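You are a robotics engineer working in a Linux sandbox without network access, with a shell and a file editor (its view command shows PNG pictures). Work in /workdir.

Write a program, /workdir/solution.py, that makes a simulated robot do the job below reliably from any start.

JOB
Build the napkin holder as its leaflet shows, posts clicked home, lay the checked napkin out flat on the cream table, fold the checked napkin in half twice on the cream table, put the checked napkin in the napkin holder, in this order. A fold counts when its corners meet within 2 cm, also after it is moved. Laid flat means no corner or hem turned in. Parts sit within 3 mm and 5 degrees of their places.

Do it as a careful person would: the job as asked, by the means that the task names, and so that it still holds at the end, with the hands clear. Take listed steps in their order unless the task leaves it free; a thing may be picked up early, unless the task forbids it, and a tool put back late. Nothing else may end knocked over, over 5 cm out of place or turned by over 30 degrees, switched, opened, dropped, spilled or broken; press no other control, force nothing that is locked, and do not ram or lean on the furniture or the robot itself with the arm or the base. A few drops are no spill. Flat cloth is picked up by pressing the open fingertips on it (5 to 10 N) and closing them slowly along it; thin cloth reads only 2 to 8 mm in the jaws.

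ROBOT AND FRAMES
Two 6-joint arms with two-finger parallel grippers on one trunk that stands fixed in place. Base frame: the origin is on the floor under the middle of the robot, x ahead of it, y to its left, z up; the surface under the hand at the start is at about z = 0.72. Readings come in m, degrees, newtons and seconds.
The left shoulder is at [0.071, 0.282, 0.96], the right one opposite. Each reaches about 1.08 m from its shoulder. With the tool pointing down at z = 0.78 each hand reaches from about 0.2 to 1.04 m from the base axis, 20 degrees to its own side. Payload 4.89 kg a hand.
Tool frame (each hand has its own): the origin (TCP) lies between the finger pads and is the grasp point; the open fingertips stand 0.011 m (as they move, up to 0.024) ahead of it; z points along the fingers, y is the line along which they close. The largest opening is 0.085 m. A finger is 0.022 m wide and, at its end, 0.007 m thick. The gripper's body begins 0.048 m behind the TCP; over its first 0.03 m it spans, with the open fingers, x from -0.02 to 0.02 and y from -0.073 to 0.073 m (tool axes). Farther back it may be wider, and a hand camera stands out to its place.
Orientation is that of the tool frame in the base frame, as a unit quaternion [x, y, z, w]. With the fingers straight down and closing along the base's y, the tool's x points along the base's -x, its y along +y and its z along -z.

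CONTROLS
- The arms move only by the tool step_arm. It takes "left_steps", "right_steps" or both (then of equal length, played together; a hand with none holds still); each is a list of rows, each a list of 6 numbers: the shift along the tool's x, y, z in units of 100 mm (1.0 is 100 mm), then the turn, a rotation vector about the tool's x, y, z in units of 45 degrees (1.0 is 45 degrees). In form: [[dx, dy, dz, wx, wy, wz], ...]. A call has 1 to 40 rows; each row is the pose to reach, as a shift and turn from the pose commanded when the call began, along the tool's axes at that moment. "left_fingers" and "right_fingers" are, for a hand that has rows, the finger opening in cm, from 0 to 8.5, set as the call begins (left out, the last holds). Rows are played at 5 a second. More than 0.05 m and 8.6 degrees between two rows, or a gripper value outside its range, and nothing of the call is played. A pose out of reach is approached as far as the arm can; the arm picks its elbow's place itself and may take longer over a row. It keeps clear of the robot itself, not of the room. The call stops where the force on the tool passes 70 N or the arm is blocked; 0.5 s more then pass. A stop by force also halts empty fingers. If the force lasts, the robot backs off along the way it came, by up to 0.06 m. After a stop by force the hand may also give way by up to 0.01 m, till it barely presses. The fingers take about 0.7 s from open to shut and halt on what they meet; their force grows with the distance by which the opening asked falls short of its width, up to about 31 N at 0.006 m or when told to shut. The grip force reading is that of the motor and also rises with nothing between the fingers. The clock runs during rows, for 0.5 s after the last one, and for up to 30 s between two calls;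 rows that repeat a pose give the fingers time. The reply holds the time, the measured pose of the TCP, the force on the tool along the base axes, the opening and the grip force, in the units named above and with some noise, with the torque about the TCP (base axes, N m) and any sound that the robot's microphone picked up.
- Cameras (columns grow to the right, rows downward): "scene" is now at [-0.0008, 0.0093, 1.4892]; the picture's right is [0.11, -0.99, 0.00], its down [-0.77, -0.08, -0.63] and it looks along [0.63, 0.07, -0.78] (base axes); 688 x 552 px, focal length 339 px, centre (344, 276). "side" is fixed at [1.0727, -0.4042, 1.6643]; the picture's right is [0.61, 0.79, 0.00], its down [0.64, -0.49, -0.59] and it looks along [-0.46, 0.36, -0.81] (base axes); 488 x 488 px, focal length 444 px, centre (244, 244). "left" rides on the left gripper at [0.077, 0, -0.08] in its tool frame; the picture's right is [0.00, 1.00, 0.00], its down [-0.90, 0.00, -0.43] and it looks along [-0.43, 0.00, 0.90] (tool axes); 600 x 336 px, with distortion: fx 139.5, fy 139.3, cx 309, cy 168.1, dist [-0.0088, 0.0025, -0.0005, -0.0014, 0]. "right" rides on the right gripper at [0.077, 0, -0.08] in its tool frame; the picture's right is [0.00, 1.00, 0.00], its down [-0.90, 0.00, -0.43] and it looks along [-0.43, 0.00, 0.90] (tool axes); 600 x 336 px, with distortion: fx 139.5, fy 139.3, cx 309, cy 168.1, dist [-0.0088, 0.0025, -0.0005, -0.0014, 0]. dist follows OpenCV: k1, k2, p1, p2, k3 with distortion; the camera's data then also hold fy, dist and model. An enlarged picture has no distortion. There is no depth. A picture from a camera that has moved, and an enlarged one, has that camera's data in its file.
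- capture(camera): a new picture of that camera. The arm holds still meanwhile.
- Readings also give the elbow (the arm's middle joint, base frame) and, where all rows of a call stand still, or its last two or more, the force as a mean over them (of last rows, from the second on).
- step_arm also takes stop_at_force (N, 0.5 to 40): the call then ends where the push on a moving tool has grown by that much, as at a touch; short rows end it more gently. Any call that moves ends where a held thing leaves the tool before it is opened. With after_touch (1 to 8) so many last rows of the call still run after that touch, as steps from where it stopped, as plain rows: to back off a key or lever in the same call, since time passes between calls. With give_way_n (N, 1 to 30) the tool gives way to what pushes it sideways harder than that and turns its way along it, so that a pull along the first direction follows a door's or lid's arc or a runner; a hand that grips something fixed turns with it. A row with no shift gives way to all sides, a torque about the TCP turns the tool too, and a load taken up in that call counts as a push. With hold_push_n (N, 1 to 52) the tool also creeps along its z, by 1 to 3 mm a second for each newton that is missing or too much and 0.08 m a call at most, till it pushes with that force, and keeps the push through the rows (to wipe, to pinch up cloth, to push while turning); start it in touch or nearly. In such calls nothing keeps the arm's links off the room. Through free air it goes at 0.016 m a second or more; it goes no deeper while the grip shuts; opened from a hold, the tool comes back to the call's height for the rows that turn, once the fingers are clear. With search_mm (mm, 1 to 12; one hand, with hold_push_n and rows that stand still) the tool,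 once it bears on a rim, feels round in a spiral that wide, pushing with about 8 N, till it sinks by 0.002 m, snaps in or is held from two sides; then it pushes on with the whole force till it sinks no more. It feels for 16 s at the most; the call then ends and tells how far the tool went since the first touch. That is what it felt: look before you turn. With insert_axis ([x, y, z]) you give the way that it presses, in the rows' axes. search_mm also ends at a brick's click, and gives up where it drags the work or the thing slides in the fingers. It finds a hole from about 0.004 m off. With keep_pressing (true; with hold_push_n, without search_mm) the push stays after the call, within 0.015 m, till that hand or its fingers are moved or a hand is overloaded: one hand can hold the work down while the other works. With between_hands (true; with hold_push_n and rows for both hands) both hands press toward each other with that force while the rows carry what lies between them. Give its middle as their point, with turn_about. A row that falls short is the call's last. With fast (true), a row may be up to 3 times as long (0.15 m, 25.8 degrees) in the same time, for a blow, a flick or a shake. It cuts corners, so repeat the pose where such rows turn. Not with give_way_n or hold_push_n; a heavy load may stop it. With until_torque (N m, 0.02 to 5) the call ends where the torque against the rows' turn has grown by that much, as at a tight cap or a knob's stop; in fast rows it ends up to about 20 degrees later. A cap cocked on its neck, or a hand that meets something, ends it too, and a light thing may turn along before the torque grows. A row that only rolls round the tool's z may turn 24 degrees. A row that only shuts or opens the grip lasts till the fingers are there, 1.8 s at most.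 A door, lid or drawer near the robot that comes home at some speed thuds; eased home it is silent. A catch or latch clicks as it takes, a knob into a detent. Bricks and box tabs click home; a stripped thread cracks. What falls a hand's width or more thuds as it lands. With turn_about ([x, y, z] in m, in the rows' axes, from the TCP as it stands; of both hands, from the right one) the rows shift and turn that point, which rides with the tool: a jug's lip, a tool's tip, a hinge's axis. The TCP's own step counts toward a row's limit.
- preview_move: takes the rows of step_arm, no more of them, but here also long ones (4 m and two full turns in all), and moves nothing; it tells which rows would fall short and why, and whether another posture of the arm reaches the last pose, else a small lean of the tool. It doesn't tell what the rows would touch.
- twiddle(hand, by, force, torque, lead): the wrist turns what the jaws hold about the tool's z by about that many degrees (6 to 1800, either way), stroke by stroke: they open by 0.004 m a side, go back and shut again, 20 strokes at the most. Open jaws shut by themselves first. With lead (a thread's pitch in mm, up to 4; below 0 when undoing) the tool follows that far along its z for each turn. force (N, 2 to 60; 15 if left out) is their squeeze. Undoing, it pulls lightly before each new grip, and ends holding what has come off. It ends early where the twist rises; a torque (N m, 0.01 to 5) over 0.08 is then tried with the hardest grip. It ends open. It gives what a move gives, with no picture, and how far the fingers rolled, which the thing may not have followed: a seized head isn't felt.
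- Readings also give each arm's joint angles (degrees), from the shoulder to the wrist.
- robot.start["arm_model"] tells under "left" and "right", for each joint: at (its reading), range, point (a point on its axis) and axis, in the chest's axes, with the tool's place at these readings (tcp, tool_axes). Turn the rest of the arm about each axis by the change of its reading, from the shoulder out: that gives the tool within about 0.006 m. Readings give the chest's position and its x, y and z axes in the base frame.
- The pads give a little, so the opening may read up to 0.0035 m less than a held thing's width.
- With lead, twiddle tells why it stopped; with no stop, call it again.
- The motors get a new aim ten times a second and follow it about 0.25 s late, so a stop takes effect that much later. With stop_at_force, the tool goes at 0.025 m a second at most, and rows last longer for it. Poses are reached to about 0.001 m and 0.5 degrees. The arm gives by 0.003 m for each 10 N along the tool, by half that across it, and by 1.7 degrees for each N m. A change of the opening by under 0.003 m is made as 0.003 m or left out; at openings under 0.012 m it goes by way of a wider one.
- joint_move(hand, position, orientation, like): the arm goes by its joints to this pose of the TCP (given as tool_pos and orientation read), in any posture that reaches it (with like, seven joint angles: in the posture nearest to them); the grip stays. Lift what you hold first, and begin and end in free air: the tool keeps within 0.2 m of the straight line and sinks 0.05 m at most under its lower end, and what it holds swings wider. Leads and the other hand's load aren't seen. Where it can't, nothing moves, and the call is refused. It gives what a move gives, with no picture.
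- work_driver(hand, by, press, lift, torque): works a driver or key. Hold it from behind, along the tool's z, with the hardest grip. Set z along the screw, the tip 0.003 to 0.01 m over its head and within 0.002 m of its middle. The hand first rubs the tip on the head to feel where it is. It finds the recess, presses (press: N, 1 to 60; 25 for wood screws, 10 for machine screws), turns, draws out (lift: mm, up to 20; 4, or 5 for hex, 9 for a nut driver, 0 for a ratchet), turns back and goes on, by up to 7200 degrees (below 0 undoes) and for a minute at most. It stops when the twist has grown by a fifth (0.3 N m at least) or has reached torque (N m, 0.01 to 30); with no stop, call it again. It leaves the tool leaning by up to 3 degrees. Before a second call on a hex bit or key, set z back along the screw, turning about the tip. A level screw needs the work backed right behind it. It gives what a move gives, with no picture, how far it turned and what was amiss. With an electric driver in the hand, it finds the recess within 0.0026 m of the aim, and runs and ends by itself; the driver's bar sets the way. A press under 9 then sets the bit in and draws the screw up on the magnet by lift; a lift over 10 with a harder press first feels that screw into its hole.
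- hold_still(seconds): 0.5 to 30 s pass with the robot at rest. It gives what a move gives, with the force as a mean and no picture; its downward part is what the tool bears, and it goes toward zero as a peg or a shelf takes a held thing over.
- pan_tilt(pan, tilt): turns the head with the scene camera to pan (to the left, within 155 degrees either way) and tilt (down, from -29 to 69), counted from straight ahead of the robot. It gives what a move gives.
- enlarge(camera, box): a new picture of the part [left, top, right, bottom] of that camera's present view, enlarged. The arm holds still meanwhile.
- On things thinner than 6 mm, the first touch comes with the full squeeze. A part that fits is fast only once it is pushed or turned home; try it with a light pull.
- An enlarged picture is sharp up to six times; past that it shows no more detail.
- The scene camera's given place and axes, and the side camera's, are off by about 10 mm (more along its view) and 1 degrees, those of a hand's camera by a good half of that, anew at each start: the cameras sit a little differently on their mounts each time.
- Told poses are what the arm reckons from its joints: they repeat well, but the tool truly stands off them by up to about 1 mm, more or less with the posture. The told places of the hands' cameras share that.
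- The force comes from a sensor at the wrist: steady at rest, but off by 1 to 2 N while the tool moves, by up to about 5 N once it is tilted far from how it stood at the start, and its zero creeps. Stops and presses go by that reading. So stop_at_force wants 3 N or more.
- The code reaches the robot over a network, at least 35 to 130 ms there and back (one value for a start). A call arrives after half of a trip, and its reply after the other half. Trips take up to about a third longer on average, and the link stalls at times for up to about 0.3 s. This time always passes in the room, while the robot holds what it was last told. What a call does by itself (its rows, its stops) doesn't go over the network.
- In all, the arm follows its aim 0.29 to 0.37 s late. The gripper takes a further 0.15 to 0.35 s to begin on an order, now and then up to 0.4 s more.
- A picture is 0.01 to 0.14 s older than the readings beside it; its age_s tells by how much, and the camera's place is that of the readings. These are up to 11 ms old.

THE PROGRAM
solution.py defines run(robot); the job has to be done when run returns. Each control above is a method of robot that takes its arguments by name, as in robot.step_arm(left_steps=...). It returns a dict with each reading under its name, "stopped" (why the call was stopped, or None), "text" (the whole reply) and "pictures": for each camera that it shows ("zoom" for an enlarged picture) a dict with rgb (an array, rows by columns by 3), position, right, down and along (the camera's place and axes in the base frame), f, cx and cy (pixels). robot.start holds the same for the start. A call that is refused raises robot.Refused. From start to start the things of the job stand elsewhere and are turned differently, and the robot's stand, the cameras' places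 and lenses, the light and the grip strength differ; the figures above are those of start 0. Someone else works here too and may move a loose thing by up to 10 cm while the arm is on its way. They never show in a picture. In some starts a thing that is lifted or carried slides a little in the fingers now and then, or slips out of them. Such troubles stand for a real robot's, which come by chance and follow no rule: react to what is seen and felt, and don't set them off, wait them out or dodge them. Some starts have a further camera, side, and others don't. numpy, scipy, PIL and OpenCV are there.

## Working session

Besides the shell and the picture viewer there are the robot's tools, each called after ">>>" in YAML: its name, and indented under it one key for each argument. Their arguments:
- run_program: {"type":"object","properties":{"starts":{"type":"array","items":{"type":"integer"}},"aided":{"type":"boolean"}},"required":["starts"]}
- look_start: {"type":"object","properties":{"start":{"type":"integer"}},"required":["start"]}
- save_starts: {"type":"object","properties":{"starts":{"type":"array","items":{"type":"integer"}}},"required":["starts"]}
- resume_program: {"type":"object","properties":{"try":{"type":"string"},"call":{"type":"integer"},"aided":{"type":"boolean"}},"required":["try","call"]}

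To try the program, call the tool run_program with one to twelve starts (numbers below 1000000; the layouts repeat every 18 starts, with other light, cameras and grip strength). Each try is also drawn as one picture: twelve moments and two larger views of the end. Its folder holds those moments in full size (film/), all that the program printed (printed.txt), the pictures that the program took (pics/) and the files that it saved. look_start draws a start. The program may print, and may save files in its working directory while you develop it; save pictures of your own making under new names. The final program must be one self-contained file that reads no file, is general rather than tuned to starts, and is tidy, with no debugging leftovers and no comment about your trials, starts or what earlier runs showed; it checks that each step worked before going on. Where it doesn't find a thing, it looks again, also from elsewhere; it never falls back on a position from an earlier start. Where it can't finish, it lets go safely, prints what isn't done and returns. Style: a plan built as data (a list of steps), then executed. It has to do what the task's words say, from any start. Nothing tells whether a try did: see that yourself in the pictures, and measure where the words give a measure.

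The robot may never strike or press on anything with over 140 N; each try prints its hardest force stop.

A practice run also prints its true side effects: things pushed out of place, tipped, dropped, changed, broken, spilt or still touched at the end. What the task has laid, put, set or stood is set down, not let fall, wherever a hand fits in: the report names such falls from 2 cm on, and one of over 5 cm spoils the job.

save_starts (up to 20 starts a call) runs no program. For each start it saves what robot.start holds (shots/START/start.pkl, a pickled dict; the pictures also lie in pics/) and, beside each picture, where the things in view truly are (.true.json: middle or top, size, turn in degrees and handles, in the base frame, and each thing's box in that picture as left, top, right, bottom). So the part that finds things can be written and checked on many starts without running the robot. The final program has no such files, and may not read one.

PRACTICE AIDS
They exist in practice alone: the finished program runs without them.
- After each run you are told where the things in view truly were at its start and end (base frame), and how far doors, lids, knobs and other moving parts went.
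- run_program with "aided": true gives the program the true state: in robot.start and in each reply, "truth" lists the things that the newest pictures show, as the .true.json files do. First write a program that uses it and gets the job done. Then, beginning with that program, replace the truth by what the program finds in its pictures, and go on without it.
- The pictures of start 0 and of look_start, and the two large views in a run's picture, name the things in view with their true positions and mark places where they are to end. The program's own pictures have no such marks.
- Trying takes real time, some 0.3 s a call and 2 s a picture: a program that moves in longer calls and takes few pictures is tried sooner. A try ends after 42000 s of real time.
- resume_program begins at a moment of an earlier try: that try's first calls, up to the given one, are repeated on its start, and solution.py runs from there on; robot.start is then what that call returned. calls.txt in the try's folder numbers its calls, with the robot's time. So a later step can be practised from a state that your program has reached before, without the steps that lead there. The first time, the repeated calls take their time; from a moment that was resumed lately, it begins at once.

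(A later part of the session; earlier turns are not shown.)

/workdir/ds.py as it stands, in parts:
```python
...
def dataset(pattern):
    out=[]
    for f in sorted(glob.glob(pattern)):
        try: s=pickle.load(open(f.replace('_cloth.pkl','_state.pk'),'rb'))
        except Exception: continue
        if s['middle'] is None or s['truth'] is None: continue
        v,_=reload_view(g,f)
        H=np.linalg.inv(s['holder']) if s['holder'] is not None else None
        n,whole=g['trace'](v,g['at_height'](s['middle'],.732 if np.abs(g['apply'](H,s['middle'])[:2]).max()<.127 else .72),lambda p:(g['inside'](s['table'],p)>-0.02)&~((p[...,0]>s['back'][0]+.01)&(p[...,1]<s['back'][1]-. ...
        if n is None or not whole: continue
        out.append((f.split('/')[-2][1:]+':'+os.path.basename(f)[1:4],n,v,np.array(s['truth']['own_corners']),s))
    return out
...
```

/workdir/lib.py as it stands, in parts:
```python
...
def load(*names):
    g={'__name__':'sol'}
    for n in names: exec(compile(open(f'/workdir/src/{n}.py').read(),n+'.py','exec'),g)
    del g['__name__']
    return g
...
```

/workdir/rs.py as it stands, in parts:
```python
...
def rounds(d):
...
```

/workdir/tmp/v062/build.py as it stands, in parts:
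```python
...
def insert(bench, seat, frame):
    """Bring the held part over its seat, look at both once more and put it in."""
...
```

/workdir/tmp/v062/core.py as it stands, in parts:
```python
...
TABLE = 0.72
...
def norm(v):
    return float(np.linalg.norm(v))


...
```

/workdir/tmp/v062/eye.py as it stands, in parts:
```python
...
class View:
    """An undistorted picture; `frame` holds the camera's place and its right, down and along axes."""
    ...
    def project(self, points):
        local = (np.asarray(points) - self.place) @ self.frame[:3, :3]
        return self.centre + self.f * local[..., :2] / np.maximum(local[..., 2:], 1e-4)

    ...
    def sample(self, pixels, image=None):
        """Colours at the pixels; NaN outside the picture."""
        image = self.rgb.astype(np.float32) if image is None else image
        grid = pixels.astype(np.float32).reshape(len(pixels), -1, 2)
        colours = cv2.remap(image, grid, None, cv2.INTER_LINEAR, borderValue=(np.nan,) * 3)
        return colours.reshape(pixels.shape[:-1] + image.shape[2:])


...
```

```bash
cd /workdir; cat mock.py st.py rs.py mkdev.sh edit.py; mkdir -p tmp/v062; cp src/{core,eye,fit,find,outline,bench,build,hands,room,flat,fold,dev,main}.py tmp/v062/
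```

```text
"""offline kinematic mock of the cloth stage, for all layouts"""
import sys,os,pickle,time,traceback
sys.path.insert(0,'/workdir'); import lib
os.chdir('/workdir/tmp/mock')
g=lib.load('core','eye','fit','find','outline','bench','build','hands','room','flat','fold','dev','main'); globals().update(g); g['DETAIL']=g['AGAIN']=False
BASES={0:(.67,.046),1:(.79,.045),2:(.84,.045),3:(.69,.045),4:(.59,-.355),5:(.74,-.005),6:(.64,-.105),7:(.44,-.105),8:(.69,-.055),9:(.49,.145),10:(.84,-.305),11:(.84,-.205),13:(.89,.045),14:(.59,-.455),15:(.84,-.055),16:(.54,-.005)}
class Robot:
    class Refused(Exception): pass
    def __init__(s,n):
        s.start=pickle.load(open(f'/workdir/shots/{n}/start.pkl','rb')); s.base=vec(*BASES[n],TABLE); s.holder=s.base.copy()
        s.T={h:pose(s.start[h+'_tool_pos'],Rotation.from_quat(s.start[h+'_orientation']).as_matrix()) for h in HANDS}; s.o={h:.085 for h in HANDS}; s.t=0
        s.mount={h:np.linalg.inv(s.T[h])@camera_frame(s.start['pictures'][h]) for h in HANDS}
        s.cloth=(s.base+(0,.4,0),20,.17,.13,0); s.bad=[]; s.minapart=1
    def reply(s,**k):
        r=dict(t=s.t,text='',stopped=None,**k)
        for h in HANDS: r.update({h+'_tool_pos':s.T[h][:3,3].copy(),h+'_orientation':Rotation.from_matrix(s.T[h][:3,:3]).as_quat(),h+'_opening':s.o[h],h+'_ft_force':[0,0,0],h+'_gripper_force':0})
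        return r
    def step_arm(s,**k):
        T0={h:s.T[h].copy() for h in HANDS}; n=max(len(k.get(h+'_steps',[])) for h in HANDS)
        for i in range(n):
            for h in HANDS:
                if h+'_steps' not in k: continue
                r=np.array(k[h+'_steps'][i]); T=T0[h]@pose(r[:3]/10,rotation(r[3:]*np.pi/4)); d,a=gap_between(s.T[h],T)
                if d>.05 or a>8.6: s.bad.append(('row',h,round(d,3),round(a,1)))
                s.T[h]=T; m=s.bench.rig.arms[h].margin(T)
                if m<2: s.bad.append((s.stage,h,T[:3,3].round(2).tolist(),round(m)))
                else:
                    b=hand_balls(round(s.o[h],3)).copy(); b[:,:3]=apply(T,b[:,:3]); rr=room_around(b,s.bench.blocks()[1:])
                    if rr<0.001: s.bad.append((s.stage,h,'room',T[:3,3].round(2).tolist(),round(rr,3)))
            if all(s.bench.rig.arms[h].solve(s.T[h]) is not None for h in HANDS):
                a=apart(s.bench,s.T)
                if a<0.0: s.bad.append((s.stage,'apart',round(a,3)))
            if k.get('stop_at_force')==3 and 'left_steps' in k and norm((s.T['left']-s.T['right'])[:3,3])>(.39 if s.cloth[3]<.1 else .26): break
        for h in HANDS:
            if h+'_fingers' in k: s.o[h]=max(k[h+'_fingers']/100,.002)
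        s.t+=n/5+.6
        return s.reply()
    def enlarge(s,camera,box):
        C=s.T[camera]@s.mount[camera]; l,t,r,b=box; z=min(600/(r-l),332/(b-t)); f=139.5*z; cx=300-((l+r)/2-309)*z; cy=166-((t+b)/2-168)*z
        u,v=np.meshgrid(np.arange(600)+.5,np.arange(332)+.5); d=np.dstack([(u-cx)/f,(v-cy)/f,np.ones_like(u)])@C[:3,:3].T
        P=C[:3,3]+d*((TABLE-C[2,3])/np.minimum(d[...,2],-1e-3))[...,None]; Q=P-s.base
        im=np.zeros((332,600,3))+(90,60,30); im[(Q[...,0]>-.245)&(Q[...,0]<.435)&(Q[...,1]<.66)]=(220,200,170)
        im[(Q[...,0]>.15)&(Q[...,1]<.05)&(Q[...,1]>-.4)]=(200,200,205); im[(abs(Q[...,1]+.77)<.13)&(abs(Q[...,0])<.1)]=(200,60,50)
        im[np.abs(P-s.bench.holder[:3,3])[...,:2].max(-1)<.127]=(80,75,72)
        c,yaw,a,b,cut=s.cloth; L=(P-c)@turn(UP,yaw); m=(abs(L[...,0])<a/2+.003)&(abs(L[...,1])<b/2+.003)&(L[...,0]+L[...,1]<(a+b)/2+.01-cut)
        im[m]=(70,110,170); im[m&((abs(wrap(L[...,0],.083))<.003)|(abs(wrap(L[...,1],.083))<.003))&(np.abs(L[...,:2]).max(-1)<.162)&(np.abs(L[...,:2]).min(-1)<.12)]=(205,200,215)
        return s.reply(pictures={'zoom':dict(rgb=im.astype(np.uint8),position=C[:3,3],right=C[:3,0],down=C[:3,1],along=C[:3,2],f=f,cx=cx,cy=cy)})
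def test(n):
    r=Robot(n); b=r.bench=Bench(r); B=r.base; open('log.txt','w'); said=[]
    g['note']=lambda *a: said.append(' '.join(map(str,a))) if a[0] in('plan','TROUBLE','sweep','crease','DEBUGFAIL') else None
    if 'D' not in os.environ: g['dbg']=g['dbg_cloth']=lambda *a:None
    b.holder=pose(B+UP*.012-AHEAD*(.09 if B[0]>.78 else 0)); b.fitted={s:(POST if s[0]=='post' else SLAT) for s in SEATS}; b.back=B[0]+.147
    b.table=np.array([B+vec(x,y,0) for x,y in((-.245,-1.2),(.32,-1.2),(.32,.66),(-.245,.66))]); b.napkin=r.cloth[0]
    for e in b.eyes.values(): e.white=np.log(vec(232,212,182))-np.log(vec(232,212,182)).mean()
    g['check_holder']=lambda *a:None
    def pull(bench,seat,shift): bench.holder=shifted(bench.holder,shift)
    g['pull_holder']=pull
    def wrapf(name,before,after):
        o=ORIG.setdefault(name,g[name])
        def w(*a):
            r.stage=name; before(*a); x=o(*a); after(*a); r.stage='after '+name; return x
        g[name]=w
    nop=lambda *a:None; r.k=0; r.next=None
    def sp(bench,nap,plan):
        sh=plan.grasp.shape; plan=plan.landing; w=heading(plan.way); r.k+=sh is SQUARE
        r.cloth=(plan.centre,w,.42,.07,0) if sh is CONE else (plan.centre+plan.way*.1,w-45,.328,.328,.33) if sh is TRIANGLE else (plan.centre,w+2,.328,.328,.1*(r.k==1))
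    def fo(bench,nap,plan,*a): r.next=plan and (plan.centre,heading(plan.way),.156,.331 if not bench.hems else .156,0)
    def st(*a): r.next=(at_height(b.holder[:3,3],TABLE),0,.16,.16,0)
    def rel(*a):
        if r.next: r.cloth,r.next=r.next,None
    wrapf('spread_out',nop,sp); wrapf('fold',fo,nop); wrapf('put_away',st,nop); wrapf('release',nop,rel)
    r.stage='start'; t=time.time()
    try:
        for h in HANDS: b.park(h)
        for step in PLAN[9:]: g[step.action.__name__](b,*step.arguments)
        if 'U' in os.environ: r.k=0; g['lay_flat'](b); g['fold_once'](b); r.k=0; g['lay_flat'](b)
        res='ok'
    except Trouble as e: res=f'{step.name}: {e}'
    seen={}
    for x in r.bad: seen.setdefault(x[:3] if x[2]=='room' else x[:2],x)
    print(n,BASES[n],res,'spot',None if b.spot is None else b.spot[:2].round(2),'holder',b.holder[:2,3].round(2),'t',round(r.t),'cpu',round(time.time()-t),len(r.bad),list(seen.values())[:5],''.join('\n      '+x for x in said[-int(os.environ.get('N',6)):]),flush=True)
ORIG={}
for n in map(int,sys.argv[1:]) if sys.argv[1:] else BASES: test(n)
"recorded state -> bench"
import sys; sys.path.insert(0,'/workdir')
import ds,types,time,pickle,cv2,glob
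from ds import *
G=load('core','eye','fit','find','outline','bench','build','hands','room','flat','fold'); G['variant']=lambda n,o:o[0]; G['note']=lambda *a:None; ds.g.update(G); globals().update(G)
S0=pickle.load(open('/workdir/shots/0/start.pkl','rb'))
def bench_of(s):
    if isinstance(s,str): s=pickle.load(open(s,'rb'))
    b=Bench(types.SimpleNamespace(start=S0))
    b.table,b.holder,b.spot,b.trail=s['table'],s['holder'],s['spot'],s['trail']; b.back,b.back_end=s['back']; b.fitted={k:(POST if k[0]=='post' else SLAT) for k in SEATS}
    b.hems=s.get('more',{}).get('hems',[])
    return b
def layouts():
    "one bench per layout"
    out={s%18:bench_of(sorted(glob.glob(f'/workdir/runs/062_start{s}/d*_state.pk'))[0]) for s in range(84,96)}
    for f in sorted(glob.glob('/workdir/runs/0[6-9]*_start*/'),reverse=True):
        k=int(f.split('start')[1].split('/')[0].split('_')[0])%18; p=sorted(glob.glob(f+'d*_state.pk'))
        if k not in out and p:
            try: out[k]=bench_of(p[0])
            except Exception: pass
    return dict(sorted(out.items()))
def synth(c,yaw,a=.331,b=.331):
    plan=Plan(c,.45,.002,TABLE+.003); L=(plan.grid()-c)@turn(UP,yaw); m=(abs(L[...,0])<a/2+.002)&(abs(L[...,1])<b/2+.002)
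    return Outline(plan,m,m&((abs(wrap(L[...,0],.083))<.003)|(abs(wrap(L[...,1],.083))<.003))&(np.abs(L[...,:2]).max(-1)<.162)&(np.abs(L[...,:2]).min(-1)<.12))
"""round statistics: rs.py RUN [v]"""
import sys,re,glob,collections,numpy as np
def rounds(d):
    out=[]; cur=None; last=None; stage=''
    for l in open(d+'/log.txt'):
        if l.startswith('#'): real=int(re.search(r'real=(\d+)',l)[1]); continue
        l=l[6:].strip()
        if l.startswith('STEP'): stage=l; cur=None
        m=re.match(r'plan (cone|tri|sq) (\S+) (\S+) (flip)? ?(scrape)? ?(\w+) push (\d+) spin (\S+) way (\S+) run (\S+)',l)
        if m: cur=dict(shape=m[1],flip=bool(m[4]),scrape=bool(m[5]),holds=m[6],push=int(m[7]),spin=int(m[8]),way=int(m[9]),run=float(m[10]),before=last,after=[],trouble=None,real=real,dir=d); out.append(cur)
        m=re.match(r'cloth (\d+) #(\d+) a=(\S+) box=(\S+)( gap=(\S+))?',l)
        if m:
            last=dict(n=int(m[1]),call=int(m[2]),a=float(m[3]),gap=float(m[6]) if m[6] else None,line=l)
            if cur: cur['after'].append(last)
        if l.startswith('pinch') and cur: cur['pinch']=[x[0] for x in eval(l[6:])]
        if l.startswith('span') and cur: cur['span']=[float(x) for x in l.split()[1:]]
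        if l.startswith('TROUBLE') and cur and not cur['after']: cur['trouble']=l[8:]
    return out
if __name__=='__main__':
    A=[]
    for d in sorted(glob.glob(f'runs/{sys.argv[1]}_*')):
        R=rounds(d); A+=R
        if len(sys.argv)>2: print(d[-2:],' '.join((r['shape'][0] if r['shape']!='sq' else ('F' if r['flip'] else '')+r['holds']+('' if r['scrape'] else '~'))+('!' if r['trouble'] else '')+(f":{100*r['after'][0]['a']:.0f}"+(f">{100*r['after'][-1]['a']:.0f}/{1000*(r['after'][-1]['gap'] or 0):.0f}" if len(r['after'])>1 else '') if r['after'] and not r['trouble'] else '') for r in R))
    G=collections.defaultdict(list)
    for r in A:
        if r['shape']=='sq' and r['before']:
            b=r['before']['a']; G[('tri' if b<.62 else '<.8' if b<.8 else '<.93' if b<.93 else 'good','flip' if r['flip'] else '',''.join(sorted(r['holds'])),'scr' if r['scrape'] else '')].append(r)
    for k,v in sorted(G.items()):
        ok=[r for r in v if not r['trouble'] and r['after']]
        print(k,len(v),'fail',len(v)-len(ok),'after',sorted(round(100*r['after'][0]['a']) for r in ok),'bestgap',sorted(round(1000*min(a['gap'] or 1 for a in r['after'])) for r in ok))
./mk.py core eye fit find outline bench build hands room flat fold dev main
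"dev: small source editing helpers"
import re
def sub(path, old, new):
    s = open(path).read()
    assert s.count(old) == 1, (path, s.count(old), old)
    open(path, 'w').write(s.replace(old, new))
def swap(path, name, new, indent=''):
    "replace a def by name; empty new removes it"
    s = open(path).read()
    start = re.search(rf'^{indent}def {name}\(', s, re.M).start()
    ends = [x for x in re.finditer(r'\n\n+( *)\S', s[start:]) if len(x.group(1)) <= len(indent)]
    end = start + ends[0].start() if ends else len(s.rstrip('\n'))
    open(path, 'w').write(s[:start] + new.strip('\n') + s[end:] if new.strip() else s[:start].rstrip('\n') + s[end:])
```

```bash
cd /workdir; python3 rs.py 062 v | cut -c1-900
```

```text
84 c:48 t:46 bd~:84>83/54 Fbb~:61 bb:87>89/46 Fbb:82>97/27 bb:98>97/14 Fbb! Fbb:81>91/31 dd~:92>98/21 Fbb:82>87/54 bb~:86>85/66 Fbb~:74 dd! dd! bb:79 bb:90>93/35 Fbb:90>95/32 dd~! dd~:96>96/12 Fbb:81>87/39 dd~
85 c:32 c:32 t:60 Fbb:80 Fbb:84>85/56 Fbb:80 bb:77 bb! c:47 t:51>51/0 Fbd:81>82/69 Fbb:81>84/54 Fbb:83>89/37 Fbb:80>83/58 bb:76 bb:88>99/11 Fbb:82>85/52 Fbb:84>84/54 Fbb:79 Fbb:82>86/45 bb:84>86/45 t:42 c:28 c:29 c:39 c:43 t:42 Fdb:31>32/0 c:29 t!
86 c:37 t:47 db~! db~! db~:80 dd:99>98/9 Fbb:85>87/38 bb:94>98/10 Fbb:80 dd! bb:78 dd! bb! bb! bb! bb:70 bb:87>87/40 Fbb:81>83/58 dd~:98>99/16 Fbb~! Fbb~:91>81/83 dd! dd:98>95/16 Fbb:85>99/12 bb:94>94/34 Fbb~:83>86/53 dd! dd! bb:85>90/60 Fbb!
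87 c:41 t:51 Fbd! Fbd! Fbd! Fbd! Fbd! Fbd! Fbd! c:26 c:38 db:70 bd:81>89/50 bb:88>40/0 c:39 t:46 Fbd:78 Fbb:85>88/55 Fbb:84>87/51 dd~:85>91/38 Fbb:86>86/43 Fbb:84>87/52 Fbb:86>88/64 Fbb:86>84/38 dd~:87>90/36 Fbb:87>90/36 bb:84>87/48 Fbb
88 c:40 t:49 t:48 bd~! db~! bd~:91>99/13
89 c:25 c:48 t:49 db~:64 db~:68 t:46 c:21 c:39 t:47 db~:71 bb:81>95/14 Fbb:82>91/35 bb~! t:39 c:47 t:45 bd~:83>84/45 Fbb~:84>99/9 bb!
90 c:40 t:53 db~:47 c:32 t:45 db~:49 bd~:48 bd~:46 c:31 t:29 t:37 c:25 c:30 t:30 t:28 c:24 c:34 t:37 t:35 c:31 c:39 t:38 bd~:40 c:33 t:34 t:29 c:24 t:29 t:29 c! t:30 t:28 c:24 t:30 t:28 c:23 t:27 t:28 c
91 c:30 t:51 db~:81>84/55 Fbb~:64 c:37 t:48 db~:44 bd~!
92 c:43 t:48 Fbd:82>79/78 dd:85>88/55 Fbb~:87>97/15 dd! dd:101>101/7 c:25>25/0 c:34 c:44 t:46 Fbd:79 Fbb:80>84/60 Fbb:80>90/29 dd~:90>91/37 Fbb:82>82/61 Fbb:82>90/30 Fbb:75 Fbb:69 c:41 t:44 Fbd:76 Fbb! Fbb
93 c:41 t:49 bd~! bd~:90>88/36 Fbb:83>77/84 bb~:84>85/59 Fbb~:72 dd:99>98/25 Fbb:85>92/29 dd~! bb~:98>101/8 c:23>23/0 c:35 c:39 t:48 bd~! bd~! bd~:79 bb:78 db:77 bb:72 t:48 c:35 c:40 c:53 t:51 t:53 db~! c
94 c:43 t:50 bd~! db~:83>87/48 Fbb~:86>92/38 dd~! bb~! c:25 c:34 t:44 bd~:45 bd~:44 c:27 c:26 c:31 t:46 t:43 c:28 t:42 db~:47 bd~:49 c:23 c:32 t:40 db~:44 bd~:42 c:27 c:27 c:23 c! t:40 db~:43 db~:44 c:31 t:38 t
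95 c:33 t:50 bd~:69 dd:95>94/27 Fbb:84>83/51 dd~! Fbb~:87>91/28 bb:93>98/10 Fbb:81>84/61 dd~:95>88/38 Fbb~:84>66/135 t:64 c:46 t:44 bd~:45 bd:41 c:37 t:35 t:32 c:48 t:56 bd~! bd~:78 bb~:83>86/65 Fbb:72 bb~:74 bb:89>96/14 Fbb
('<.8', '', 'bb', '') 3 fail 0 after [74, 83, 84] bestgap [50, 51, 62]
('<.8', '', 'bb', 'scr') 16 fail 4 after [70, 72, 77, 78, 78, 79, 81, 85, 87, 88, 89, 90] bestgap [8, 11, 14, 14, 35, 51, 51, 68, 69, 71, 73, 82]
('<.8', '', 'bd', '') 1 fail 0 after [68] bestgap [68]
('<.8', '', 'bd', 'scr') 2 fail 0 after [77, 81] bestgap [50, 53]
('<.8', '', 'dd', 'scr') 10 fail 5 after [85, 95, 98, 99, 99] bestgap [6, 16, 20, 22, 55]
('<.8', 'flip', 'bb', 'scr') 7 fail 2 after [69, 80, 82, 84, 85] bestgap [38, 45, 55, 60, 78]
('<.93', '', 'bb', '') 4 fail 2 after [86, 98] bestgap [5, 40]
('<.93', '', 'bb', 'scr') 6 fail 0 after [76, 84, 84, 88, 93, 94] bestgap [8, 10, 18, 42, 45, 78]
('<.93', '', 'dd', '') 10 fail 4 after [85, 87, 90, 92, 95, 98] bestgap [15, 16, 27, 36, 37, 38]
('<.93', '', 'dd', 'scr') 2 fail 2 after [] bestgap []
('<.93', 'flip', 'bb', '') 9 fail 0 after [61, 64, 72, 74, 84, 84, 86, 87, 87] bestgap [6, 9, 12, 30, 67, 72, 89, 92, 152]
('<.93', 'flip', 'bb', 'scr') 23 fail 2 after [72, 75, 79, 80, 80, 80, 81, 81, 82, 82, 82, 83, 83, 84, 84, 84, 86, 86, 86, 87, 90] bestgap [15, 27, 29, 30, 36, 36, 37, 43, 49, 51, 52, 53, 57, 58, 58, 61, 65, 69, 72, 82, 85]
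('good', '', 'bb', 'scr') 3 fail 1 after [94, 98] bestgap [14, 16]
('good', '', 'dd', '') 2 fail 1 after [96] bestgap [12]
('good', '', 'dd', 'scr') 2 fail 1 after [101] bestgap [6]
('good', 'flip', 'bb', '') 3 fail 1 after [83, 91] bestgap [29, 53]
('good', 'flip', 'bb', 'scr') 13 fail 2 after [80, 81, 81, 81, 82, 82, 82, 84, 85, 85, 85] bestgap [12, 16, 29, 31, 38, 39, 51, 52, 54, 59, 62]
('tri', '', 'bb', 'scr') 1 fail 0 after [87] bestgap [46]
('tri', '', 'bd', '') 38 fail 11 after [40, 42, 43, 44, 44, 44, 44, 45, 45, 46, 47, 47, 48, 49, 49, 64, 69, 71, 78, 79, 80, 81, 83, 83, 84, 90, 91] bestgap [13, 29, 35, 42, 45, 45, 46, 48, 62, 72, 82, 118, 1000, 1000, 1000, 1000, 1000, 1000, 1000, 1000, 1000, 1000, 1000, 1000, 1000, 1000, 1000]
('tri', '', 'bd', 'scr') 2 fail 0 after [41, 70] bestgap [67, 1000]
('tri', 'flip', 'bb', 'scr') 1 fail 0 after [80] bestgap [84]
('tri', 'flip', 'bd', 'scr') 13 fail 7 after [31, 76, 78, 79, 81, 82] bestgap [64, 66, 86, 90, 92, 1000]
```

```bash
cd /workdir; for s in 89 92 93; do echo == $s; grep ">> " runs/062_start$s/log.txt | awk '/STEP fold the napkin in half [0-9]/{p=1} p{print} /FINISHED/{exit}' | cut -c7-230; done
```

```text
== 89
STEP fold the napkin in half 4173
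fold [('l', [0.546, -0.09], -4, 0), ('r', [0.817, -0.098], -4, 0)]
plan 0.93 spin 2 way 90 push 6
unmoved 0 47
pinch [(0.0023, 23.6), (0.002, 31.8)]
shut o 0.0023 [[857, 39, 1], [526, 39, 12], [516, -221, 16], [845, -232, 10]] d [331, 260, 329, 271, 429, 419] tool []
shut o 0.002 [[857, 39, 1], [526, 39, 12], [516, -221, 16], [845, -232, 10]] d [331, 260, 329, 271, 429, 419] tool []
span 0.272 0.279
hang o 0.0023 [[851, -88, 39], [522, -75, 52], [523, -113, 49], [849, -113, 45]] d [330, 38, 326, 26, 329, 329] tool []
down o 0.0023 [[852, -97, 5], [515, -98, 1], [520, -96, 18], [848, -95, 15]] d [337, 18, 328, 11, 332, 333] tool []
cloth 116 #1043 a=0.494 box=0.340x0.167 open=0.47 top=0.744  d=[337, 18, 328, 11, 332, 333] z=[5, 1, 18, 15]
crease [('l', [0.567, 0.042], -88, 0)]
crease [('l', [0.791, 0.056], -88, 0)]
crease [('l', [0.679, 0.047], -88, 0)]
cloth 117 #1062 a=0.502 box=0.339x0.168 open=0.48 top=0.741  d=[337, 18, 328, 11, 332, 333] z=[5, 1, 18, 15]
STEP fold the napkin in half again 4391
variant firm 14
fold [('l', [0.68, 0.049], -89, 0), ('r', [0.683, -0.079], 91, 8)]
plan 0.61 spin -1 way 0 push 14
unmoved 0 45
pinch [(0.0029, 29.1), (0.0029, 15.8)]
shut o 0.0029 [[828, -93, 5], [545, -98, 1], [551, -98, 18], [823, -91, 16]] d [283, 18, 272, 12, 277, 278] tool []
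shut o 0.0029 [[828, -93, 5], [545, -98, 1], [551, -98, 18], [823, -91, 16]] d [283, 18, 272, 12, 277, 278] tool []
hang o 0.0029 [[701, -86, 26], [701, -92, 43], [661, -94, 49], [715, -90, 43]] d [18, 40, 54, 22, 47, 14] tool []
down o 0.0029 [[590, -46, 1], [603, -57, 1], [608, -59, 22], [608, -60, 1]] d [17, 22, 21, 23, 31, 6] tool []
cloth 118 #1083 a=0.270 box=0.180x0.173 open=0.26 top=0.747  d=[16, 22, 21, 22, 31, 6] z=[1, 1, 22, 1]
variant crease2 True
crease [('l', [0.759, 0.019], -1, 0)]
cloth 119 #1091 a=0.272 box=0.184x0.174 open=0.27 top=0.748  d=[19, 20, 20, 22, 33, 3] z=[1, 1, 20, 1]
STEP put the napkin in the holder 4558
holder [-0.0579  0.0622] 0.6 0.91
pic 120 holder
fold [('r', [0.763, 0.021], 90, 3)]
plan 0.14 spin 1 way 1 push 14
unmoved 0 48
pinch [(0.002, 22.0)]
shut o 0.002 [[577, -47, 1], [593, -59, 1], [605, -62, 21], [594, -60, 1]] d [20, 24, 23, 21, 38, 1] tool []
hang o 0.002 [[531, -412, 0], [527, -414, 17], [550, -458, 36], [563, -412, 1]] d [18, 53, 59, 32, 61, 39] tool []
in o 0.002 [[606, -431, 58], [608, -430, 44], [630, -479, 25], [606, -437, 32]] d [14, 57, 49, 27, 63, 14] tool []
cloth 121 #1111 a=0.263 box=0.178x0.177 open=0.26 top=0.778  d=[14, 55, 47, 27, 61, 14] z=[58, 44, 26, 32]
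crease [('r', [0.764, -0.403], -4, 0)]
cloth 122 #1118 a=0.267 box=0.179x0.179 open=0.26 top=0.777  d=[14, 57, 50, 27, 63, 14] z=[57, 43, 26, 31]
FINISHED 4756
== 92
STEP fold the napkin in half 2212
fold [('l', [0.767, 0.177], -88, 0), ('r', [0.783, -0.094], -88, 0)]
plan 1.38 spin -4 way 180 push 6
unmoved 0 47
pinch [(0.0021, 26.7), (0.0021, 33.6)]
shut o 0.0021 [[650, -135, 7], [923, -122, 1], [901, 212, 1], [630, 200, 1]] d [273, 335, 271, 336, 428, 435] tool []
shut o 0.0021 [[650, -135, 7], [923, -122, 1], [901, 212, 1], [630, 200, 1]] d [273, 335, 271, 336, 428, 435] tool []
span 0.27 0.28
hang o 0.0021 [[792, -128, 47], [797, -129, 46], [777, 203, 42], [751, 198, 43]] d [5, 333, 26, 329, 331, 330] tool []
down o 0.0021 [[796, -80, 1], [802, -81, 2], [805, 251, 11], [796, 252, 13]] d [6, 332, 9, 332, 331, 333] tool []
cloth 88 #689 a=0.505 box=0.339x0.169 open=0.49 top=0.74  d=[6, 332, 9, 333, 332, 333] z=[1, 2, 11, 12]
crease [('l', [0.65, 0.203], -1, 0), ('r', [0.653, -0.021], -1, 0)]
crease [('l', [0.657, 0.091], -1, 0)]
cloth 89 #705 a=0.498 box=0.335x0.175 open=0.48 top=0.737  d=[5, 331, 8, 331, 330, 332] z=[1, 3, 12, 12]
STEP fold the napkin in half again 2409
variant firm 14
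fold [('l', [0.656, 0.09], -2, 28), ('r', [0.787, 0.085], -2, 0)]
plan 1.17 spin 2 way -90 push 14
unmoved 1 91
pinch [(0.0028, 10.9), (0.0055, 6.9)]
shut o 0.0028 [[791, -55, 1], [795, -56, 2], [800, 221, 12], [794, 222, 12]] d [4, 277, 6, 277, 276, 278] tool []
shut o 0.0055 [[791, -55, 1], [795, -56, 2], [800, 221, 12], [794, 222, 12]] d [4, 277, 6, 277, 276, 278] tool []
hang o 0.0028 [[786, 74, 34], [792, 69, 39], [791, 115, 41], [752, 114, 14]] d [9, 46, 47, 56, 42, 65] tool []
down o 0.0028 [[744, 111, 2], [755, 98, 1], [752, 110, 2], [710, 129, 14]] d [17, 12, 48, 40, 8, 56] tool []
cloth 90 #726 a=0.270 box=0.193x0.173 open=0.27 top=0.752  d=[18, 12, 48, 40, 8, 57] z=[2, 1, 2, 14]
variant crease2 True
crease [('l', [0.694, -0.048], -79, 0)]
cloth 91 #734 a=0.272 box=0.192x0.175 open=0.27 top=0.751  d=[17, 8, 57, 39, 18, 55] z=[4, 1, 1, 14]
STEP put the napkin in the holder 2598
holder [0.4915 0.0362] -0.7 0.85
pic 92 holder
fold [('r', [0.691, -0.04], 7, 3)]
plan 0.03 spin -8 way -91 push 14
unmoved 0 50
pinch [(0.0032, 11.2)]
shut o 0.0032 [[738, 121, 3], [749, 109, 1], [754, 116, 1], [705, 138, 14]] d [16, 9, 55, 39, 17, 54] tool []
hang o 0.0032 [[807, -264, 41], [791, -270, 30], [807, -265, 43], [781, -253, 13]] d [20, 21, 41, 40, 2, 26] tool []
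in o 0.0032 [[807, -334, 13], [794, -331, 13], [809, -336, 13], [779, -307, 26]] d [13, 16, 44, 41, 3, 31] tool []
cloth 93 #753 a=0.251 box=0.180x0.167 open=0.25 top=0.768  d=[13, 16, 44, 41, 4, 31] z=[13, 13, 13, 26]
crease [('r', [0.711, -0.459], 82, 0)]
cloth 94 #760 a=0.262 box=0.188x0.169 open=0.26 top=0.766  d=[13, 18, 46, 40, 6, 31] z=[14, 13, 13, 26]
FINISHED 2815
== 93
STEP fold the napkin in half 2728
fold [('l', [0.81, 0.125], -3, 0), ('r', [0.54, 0.141], -3, 0)]
plan 0.72 spin 4 way -90 push 6
unmoved 0 61
pinch [(0.002, 19.2), (0.002, 19.9)]
shut o 0.002 [[837, -16, 5], [503, 8, 11], [517, 281, 6], [841, 255, 19]] d [335, 273, 325, 271, 437, 419] tool []
shut o 0.002 [[837, -16, 5], [503, 8, 11], [517, 281, 6], [841, 255, 19]] d [335, 273, 325, 271, 437, 419] tool []
span 0.271 0.28
hang o 0.002 [[842, 109, 40], [511, 125, 42], [509, 149, 38], [829, 147, 46]] d [331, 24, 320, 41, 335, 319] tool []
down o 0.002 [[816, 119, 1], [480, 122, 1], [477, 122, 9], [798, 115, 24]] d [336, 9, 321, 29, 339, 319] tool []
cloth 97 #785 a=0.518 box=0.341x0.169 open=0.52 top=0.744  d=[336, 8, 320, 29, 338, 319] z=[1, 1, 9, 24]
crease [('l', [0.758, -0.034], -90, 0)]
crease [('l', [0.534, -0.035], -90, 0)]
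crease [('l', [0.646, -0.033], -90, 0)]
cloth 98 #802 a=0.519 box=0.341x0.168 open=0.52 top=0.744  d=[336, 8, 320, 29, 338, 319] z=[1, 1, 9, 24]
STEP fold the napkin in half again 2907
variant firm 14
fold [('l', [0.644, 0.108], -90, 0), ('r', [0.644, -0.021], 90, 8)]
plan 0.6 spin 0 way 0 push 14
unmoved 0 47
pinch [(0.0027, 29.9), (0.0027, 26.8)]
shut o 0.0027 [[789, 118, 1], [506, 125, 1], [506, 127, 9], [770, 115, 23]] d [283, 8, 265, 29, 283, 265] tool []
shut o 0.0027 [[789, 118, 1], [506, 125, 1], [506, 127, 9], [770, 115, 23]] d [283, 8, 265, 29, 283, 265] tool []
hang o 0.0027 [[639, 100, 27], [643, 128, 40], [624, 138, 46], [667, 110, 52]] d [31, 22, 52, 39, 45, 32] tool []
down o 0.0027 [[562, 101, 1], [568, 133, 1], [570, 138, 6], [602, 113, 1]] d [33, 7, 41, 42, 38, 39] tool []
cloth 99 #823 a=0.276 box=0.185x0.183 open=0.27 top=0.738  d=[33, 6, 42, 42, 37, 40] z=[1, 1, 6, 1]
variant crease2 True
crease [('l', [0.713, 0.03], -5, 0)]
cloth 100 #830 a=0.276 box=0.187x0.182 open=0.28 top=0.736  d=[33, 8, 44, 45, 38, 43] z=[1, 1, 6, 1]
STEP put the napkin in the holder 3082
holder [-0.2312 -0.1303] 0.4 0.9
pic 101 holder
fold [('r', [0.718, 0.031], 85, 3)]
plan 0.14 spin 5 way 0 push 14
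unmoved 0 48
pinch [(0.0031, 6.9)]
shut o 0.0031 [[558, 105, 2], [564, 134, 1], [569, 139, 6], [603, 115, 1]] d [30, 9, 42, 46, 36, 43] tool []
hang o 0.0027 [[500, -363, 2], [513, -360, 1], [501, -334, 7], [553, -344, 20]] d [13, 29, 55, 59, 29, 47] tool []
in o 0.0027 [[555, -358, 29], [555, -340, 33], [557, -324, 26], [558, -339, 14]] d [18, 18, 19, 24, 34, 19] tool []
cloth 102 #850 a=0.247 box=0.173x0.163 open=0.24 top=0.768  d=[18, 17, 19, 24, 34, 18] z=[29, 33, 27, 15]
crease [('r', [0.723, -0.37], 13, 0)]
cloth 103 #857 a=0.251 box=0.178x0.162 open=0.25 top=0.757  d=[19, 18, 20, 24, 35, 18] z=[29, 32, 26, 14]
FINISHED 3316
```

```bash
cd /workdir; cat ds.py | head -40; cat > tmp/str1.py <<'E'
import sys; sys.path.insert(0,'/workdir')
from st import *
for s,n in ((92,87),(89,115),(93,96)):
    f=f'/workdir/runs/062_start{s}/d{n:03d}_cloth.pkl'
    d,_=pickle.load(open(f,'rb')); S=pickle.load(open(f.replace('_cloth.pkl','_state.pk'),'rb'))
    v=View.__new__(View); v.__dict__.update(d); v.logs=np.log(cv2.GaussianBlur(v.rgb.astype(np.float32),(0,0),.7)+12)
    c=np.array(S['truth']['own_corners']); c[:,2]=TABLE+.001
    for k in range(2):
        a,b,cc,dd=np.roll(c,-k,0)
        u=np.linspace(-.05,1.05,365); w=np.linspace(.1,.9,60)
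        P=(a[None,None]*(1-u)[:,None,None]+b[None,None]*u[:,None,None])*(1-w)[None,:,None]+(dd[None,None]*(1-u)[:,None,None]+cc[None,None]*u[:,None,None])*w[None,:,None]
        r=np.nanmedian(v.sample(v.project(P))[...,0],1); bl=np.nanmedian(v.sample(v.project(P))[...,2],1)
        base=np.percentile(r,30); hi=r>base+.4*(r[100:260].max()-base)
        e=np.flatnonzero(np.diff(hi.astype(int)))
        print(s,k,(u[e]*331).round(0))
E
python3 tmp/str1.py
```

```text
"""dev: dataset of traced napkins"""
from lib import *
import numpy as np,cv2,glob,pickle,os
g=load('core','eye','fit','find','outline')
def dataset(pattern):
    out=[]
    for f in sorted(glob.glob(pattern)):
        try: s=pickle.load(open(f.replace('_cloth.pkl','_state.pk'),'rb'))
        except Exception: continue
        if s['middle'] is None or s['truth'] is None: continue
        v,_=reload_view(g,f)
        H=np.linalg.inv(s['holder']) if s['holder'] is not None else None
        n,whole=g['trace'](v,g['at_height'](s['middle'],.732 if np.abs(g['apply'](H,s['middle'])[:2]).max()<.127 else .72),lambda p:(g['inside'](s['table'],p)>-0.02)&~((p[...,0]>s['back'][0]+.01)&(p[...,1]<s['back'][1]-.03)))
        if n is None or not whole: continue
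        out.append((f.split('/')[-2][1:]+':'+os.path.basename(f)[1:4],n,v,np.array(s['truth']['own_corners']),s))
    return out
def ortho(n,v,half=0.21,k=1.5):
    im=np.nan_to_num(n.plan.draw(v,v.rgb.astype(np.float32))); c=n.plan.cells(n.middle).astype(int); h=int(half/n.plan.cell)
    im=cv2.resize(np.ascontiguousarray(im[c[0]-h:c[0]+h,c[1]-h:c[1]+h][::-1,::-1]),None,fx=k,fy=k,interpolation=cv2.INTER_CUBIC).clip(0,255).astype(np.uint8)
    px=lambda p:tuple(((c+h-1-n.plan.cells(p))[::-1]*k+k/2).astype(int).tolist())
    return im,px
92 0 [  3.  78.  87. 161. 171. 246. 254. 329.]
92 1 [  6.  81.  90. 163. 173. 248. 256. 330.]
89 0 [-11.  -6.  -1.   5.  84.  91. 168. 177. 252. 261. 336.]
89 1 [  4.  78.  87. 164. 172. 249. 257. 338.]
93 0 [  3.  80.  87. 164. 172. 249. 256. 333.]
93 1 [  4.  80.  87. 164. 172. 249. 256. 331.]
```

```bash
cd /workdir; cat > tmp/miss.py <<'E'
import sys,pickle,glob,re; sys.path.insert(0,'/workdir')
import numpy as np, rs
for d in sorted(glob.glob('runs/062_*')):
    for r in rs.rounds(d):
        if r['trouble'] and r['holds']=='dd' and r['after']:
            a,b=(np.array(pickle.load(open(f"{d}/d{x['n']:03d}_state.pk",'rb'))['truth']['own_corners']) for x in (r['before'],r['after'][0]))
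            print(d[-2:],r['before']['n'],r.get('pinch'),(np.linalg.norm((a-b)[:,:2],axis=1)*1000).round(),((a[:,2]-.72)*1000).round(),((b[:,2]-.72)*1000).round(),r['trouble'][:30])
E
python3 tmp/miss.py; grep -n "def tip_reach" -A4 src/*.py | head; grep -n "def inside" -A8 src/f*.py src/eye.py | head -12
```

```text
84 105 [0.0, 0.0017] [9. 7. 7. 1.] [5. 1. 8. 1.] [4. 8. 9. 1.] the fingers did not catch the 
84 106 [0.0, 0.0019] [ 6. 10.  4.  3.] [4. 8. 9. 1.] [4. 1. 8. 1.] the fingers did not catch the 
84 114 [0.0, 0.0019] [6. 4. 3. 9.] [ 1.  2. 11.  9.] [1. 4. 9. 9.] the fingers did not catch the 
86 79 [0.0, 0.002] [3. 5. 4. 3.] [2. 2. 1. 1.] [2. 6. 1. 1.] the fingers did not catch the 
86 81 [0.002, 0.0] [7. 3. 5. 3.] [ 6.  2.  4. 10.] [6. 2. 1. 6.] the fingers did not catch the 
86 97 [0.002, 0.0] [ 3.  4.  9. 20.] [-81. -32.   1.  12.] [-82. -37.   1.  12.] the fingers did not catch the 
86 108 [0.002, 0.0] [ 5. 12.  4. 19.] [-42.   2.   1.  10.] [-38.   2.   4.  13.] the fingers did not catch the 
86 110 [0.002, 0.0] [ 4.  7.  3. 30.] [-98. -30.   4.  13.] [-102.  -27.    1.   13.] the fingers did not catch the 
92 82 [0.0, 0.0021] [ 9.  6.  6. 11.] [9. 1. 1. 2.] [9. 1. 1. 2.] the fingers did not catch the 
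93 89 [0.0016, 0.0] [ 8.  9.  5. 16.] [ 4.  6.  6. 25.] [ 3.  7.  5. 14.] the fingers did not catch the 
94 78 [0.0, 0.0015] [3. 9. 7. 8.] [ 1.  2. 11.  8.] [ 1.  1. 11.  8.] the fingers did not catch the 
95 82 [0.0017, 0.002] [ 78. 111.  72. 156.] [ 4. 26.  3.  2.] [4. 1. 1. 4.] the cloth has slipped from the
src/cl0.py:49:def tip_reach(o):
src/cl0.py-50-    return float(np.interp(o, [0, .02, .035, .045, .06, .07, .08, .085], [.024, .0242, .0235, .022, .019, .016, .0128, .011]))
src/cl0.py-51-def pinch(rig, frames, opening=0.06, push=6, rows=4):
src/cl0.py-52-    tcp = {h: shifted(F, -F[:3, 2] * tip_reach(opening)) for h, F in frames.items()}
src/cl0.py-53-    rig.follow({h: [shifted(F, UP * 0.09), shifted(F, UP * 0.007)] for h, F in tcp.items()}, fingers=opening)
--
src/fit.py:144:def tip_reach(opening):
src/fit.py-145-    """How far the fingertips stand ahead of the TCP."""
src/fit.py-146-    return float(np.interp(opening, (0.02, 0.035, 0.045, 0.06, 0.07, 0.085), (TIP, 0.0235, 0.022, 0.019, 0.016, 0.011)))
src/fit.py-147-
src/find.py:120:def inside(outline, points):
src/find.py-121-    """How far the points lie inside a convex outline that runs anticlockwise."""
src/find.py-122-    sides = np.roll(outline, -1, 0) - outline
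src/find.py-123-    inward = np.cross(UP, sides / np.linalg.norm(sides, axis=1, keepdims=True))
src/find.py-124-    return ((np.asarray(points)[..., None, :] - outline) * inward).sum(-1).min(-1)
src/find.py-125-
src/find.py-126-
src/find.py-127-LYING, FLAT = turn((0, 1, 0), 90), turn((1, 0, 0), 90)
src/find.py-128-RESTS = {POST: [(LYING, range(yaw, yaw + 45, 9)) for yaw in (0, 45, 90, 135)] + [(np.eye(3), range(0, 90, 9))],
```

```bash
cd /workdir; cat tmp/sq.py; S=230 K=3 python3 tmp/sq.py 062 "r['holds']=='dd' and not r['trouble']"; ls -la tmp/*.png | sort -k6,8 | tail -3
```

```text
"""sq.py RUN 'cond' : before / hang / after pictures of rounds"""
import sys,glob,os,re; sys.path.insert(0,'/workdir')
from rs import rounds
import cv2,numpy as np
rows=[]; S=int(os.environ.get('S',300)); K=int(os.environ.get('K',3))
for d in sorted(glob.glob(f'runs/{sys.argv[1]}_*')):
    for r in rounds(d):
        if r['after'] and not r['trouble'] and eval(sys.argv[2],dict(r,d=d)):
            hang=[f for f in glob.glob(d+'/s*_hang.png') if r['before']['call']<int(re.search(r'/s(\d+)',f)[1])<r['after'][0]['call']]
            fs=[f"{d}/c{r['before']['n']:03d}.jpg"]+hang[:1]+[f"{d}/c{a['n']:03d}.jpg" for a in r['after'][:K]]
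            ims=[cv2.resize(cv2.imread(f)[(slice(40,-20),slice(30,-30)) if '/c' in f else slice(None)],(S,S),interpolation=cv2.INTER_AREA) for f in fs]
            cv2.putText(ims[0],f"{d.split('start')[1]} c{r['before']['n']} {r['holds']} way{r['way']} spin{r['spin']} {'scr' if r['scrape'] else ''}",(2,14),0,.5,(0,0,255),1)
            rows.append(np.hstack(ims+[np.zeros((S,S,3),np.uint8)]*(K+2-len(ims))))
a,b=map(int,sys.argv[3:5]) if len(sys.argv)>3 else (0,99); print(len(rows)); rows=rows[a:b]
if len(rows)>6: rows+=[rows[0]*0]*(len(rows)%2); rows=[np.hstack([x,np.full((S,8,3),255,np.uint8),y]) for x,y in zip(rows[::2],rows[1::2])]
cv2.imwrite('tmp/out.png',np.vstack(rows))
-rw-r--r-- 1 agent agent 1759206 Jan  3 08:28 tmp/a.png
-rw-r--r-- 1 agent agent 2212085 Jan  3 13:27 tmp/out1.png
-rw-r--r-- 1 agent agent 1155144 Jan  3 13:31 tmp/out.pngTraceback (most recent call last):
  File "/workdir/tmp/sq.py", line 8, in <module>
    if r['after'] and not r['trouble'] and eval(sys.argv[2],dict(r,d=d)):
                                           ~~~~^^^^^^^^^^^^^^^^^^^^^^^^^
  File "<string>", line 1, in <module>
NameError: name 'r' is not defined
```

```bash
cd /workdir; S=230 K=2 python3 tmp/sq.py 062 "holds=='dd'"
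```

```text
13
```

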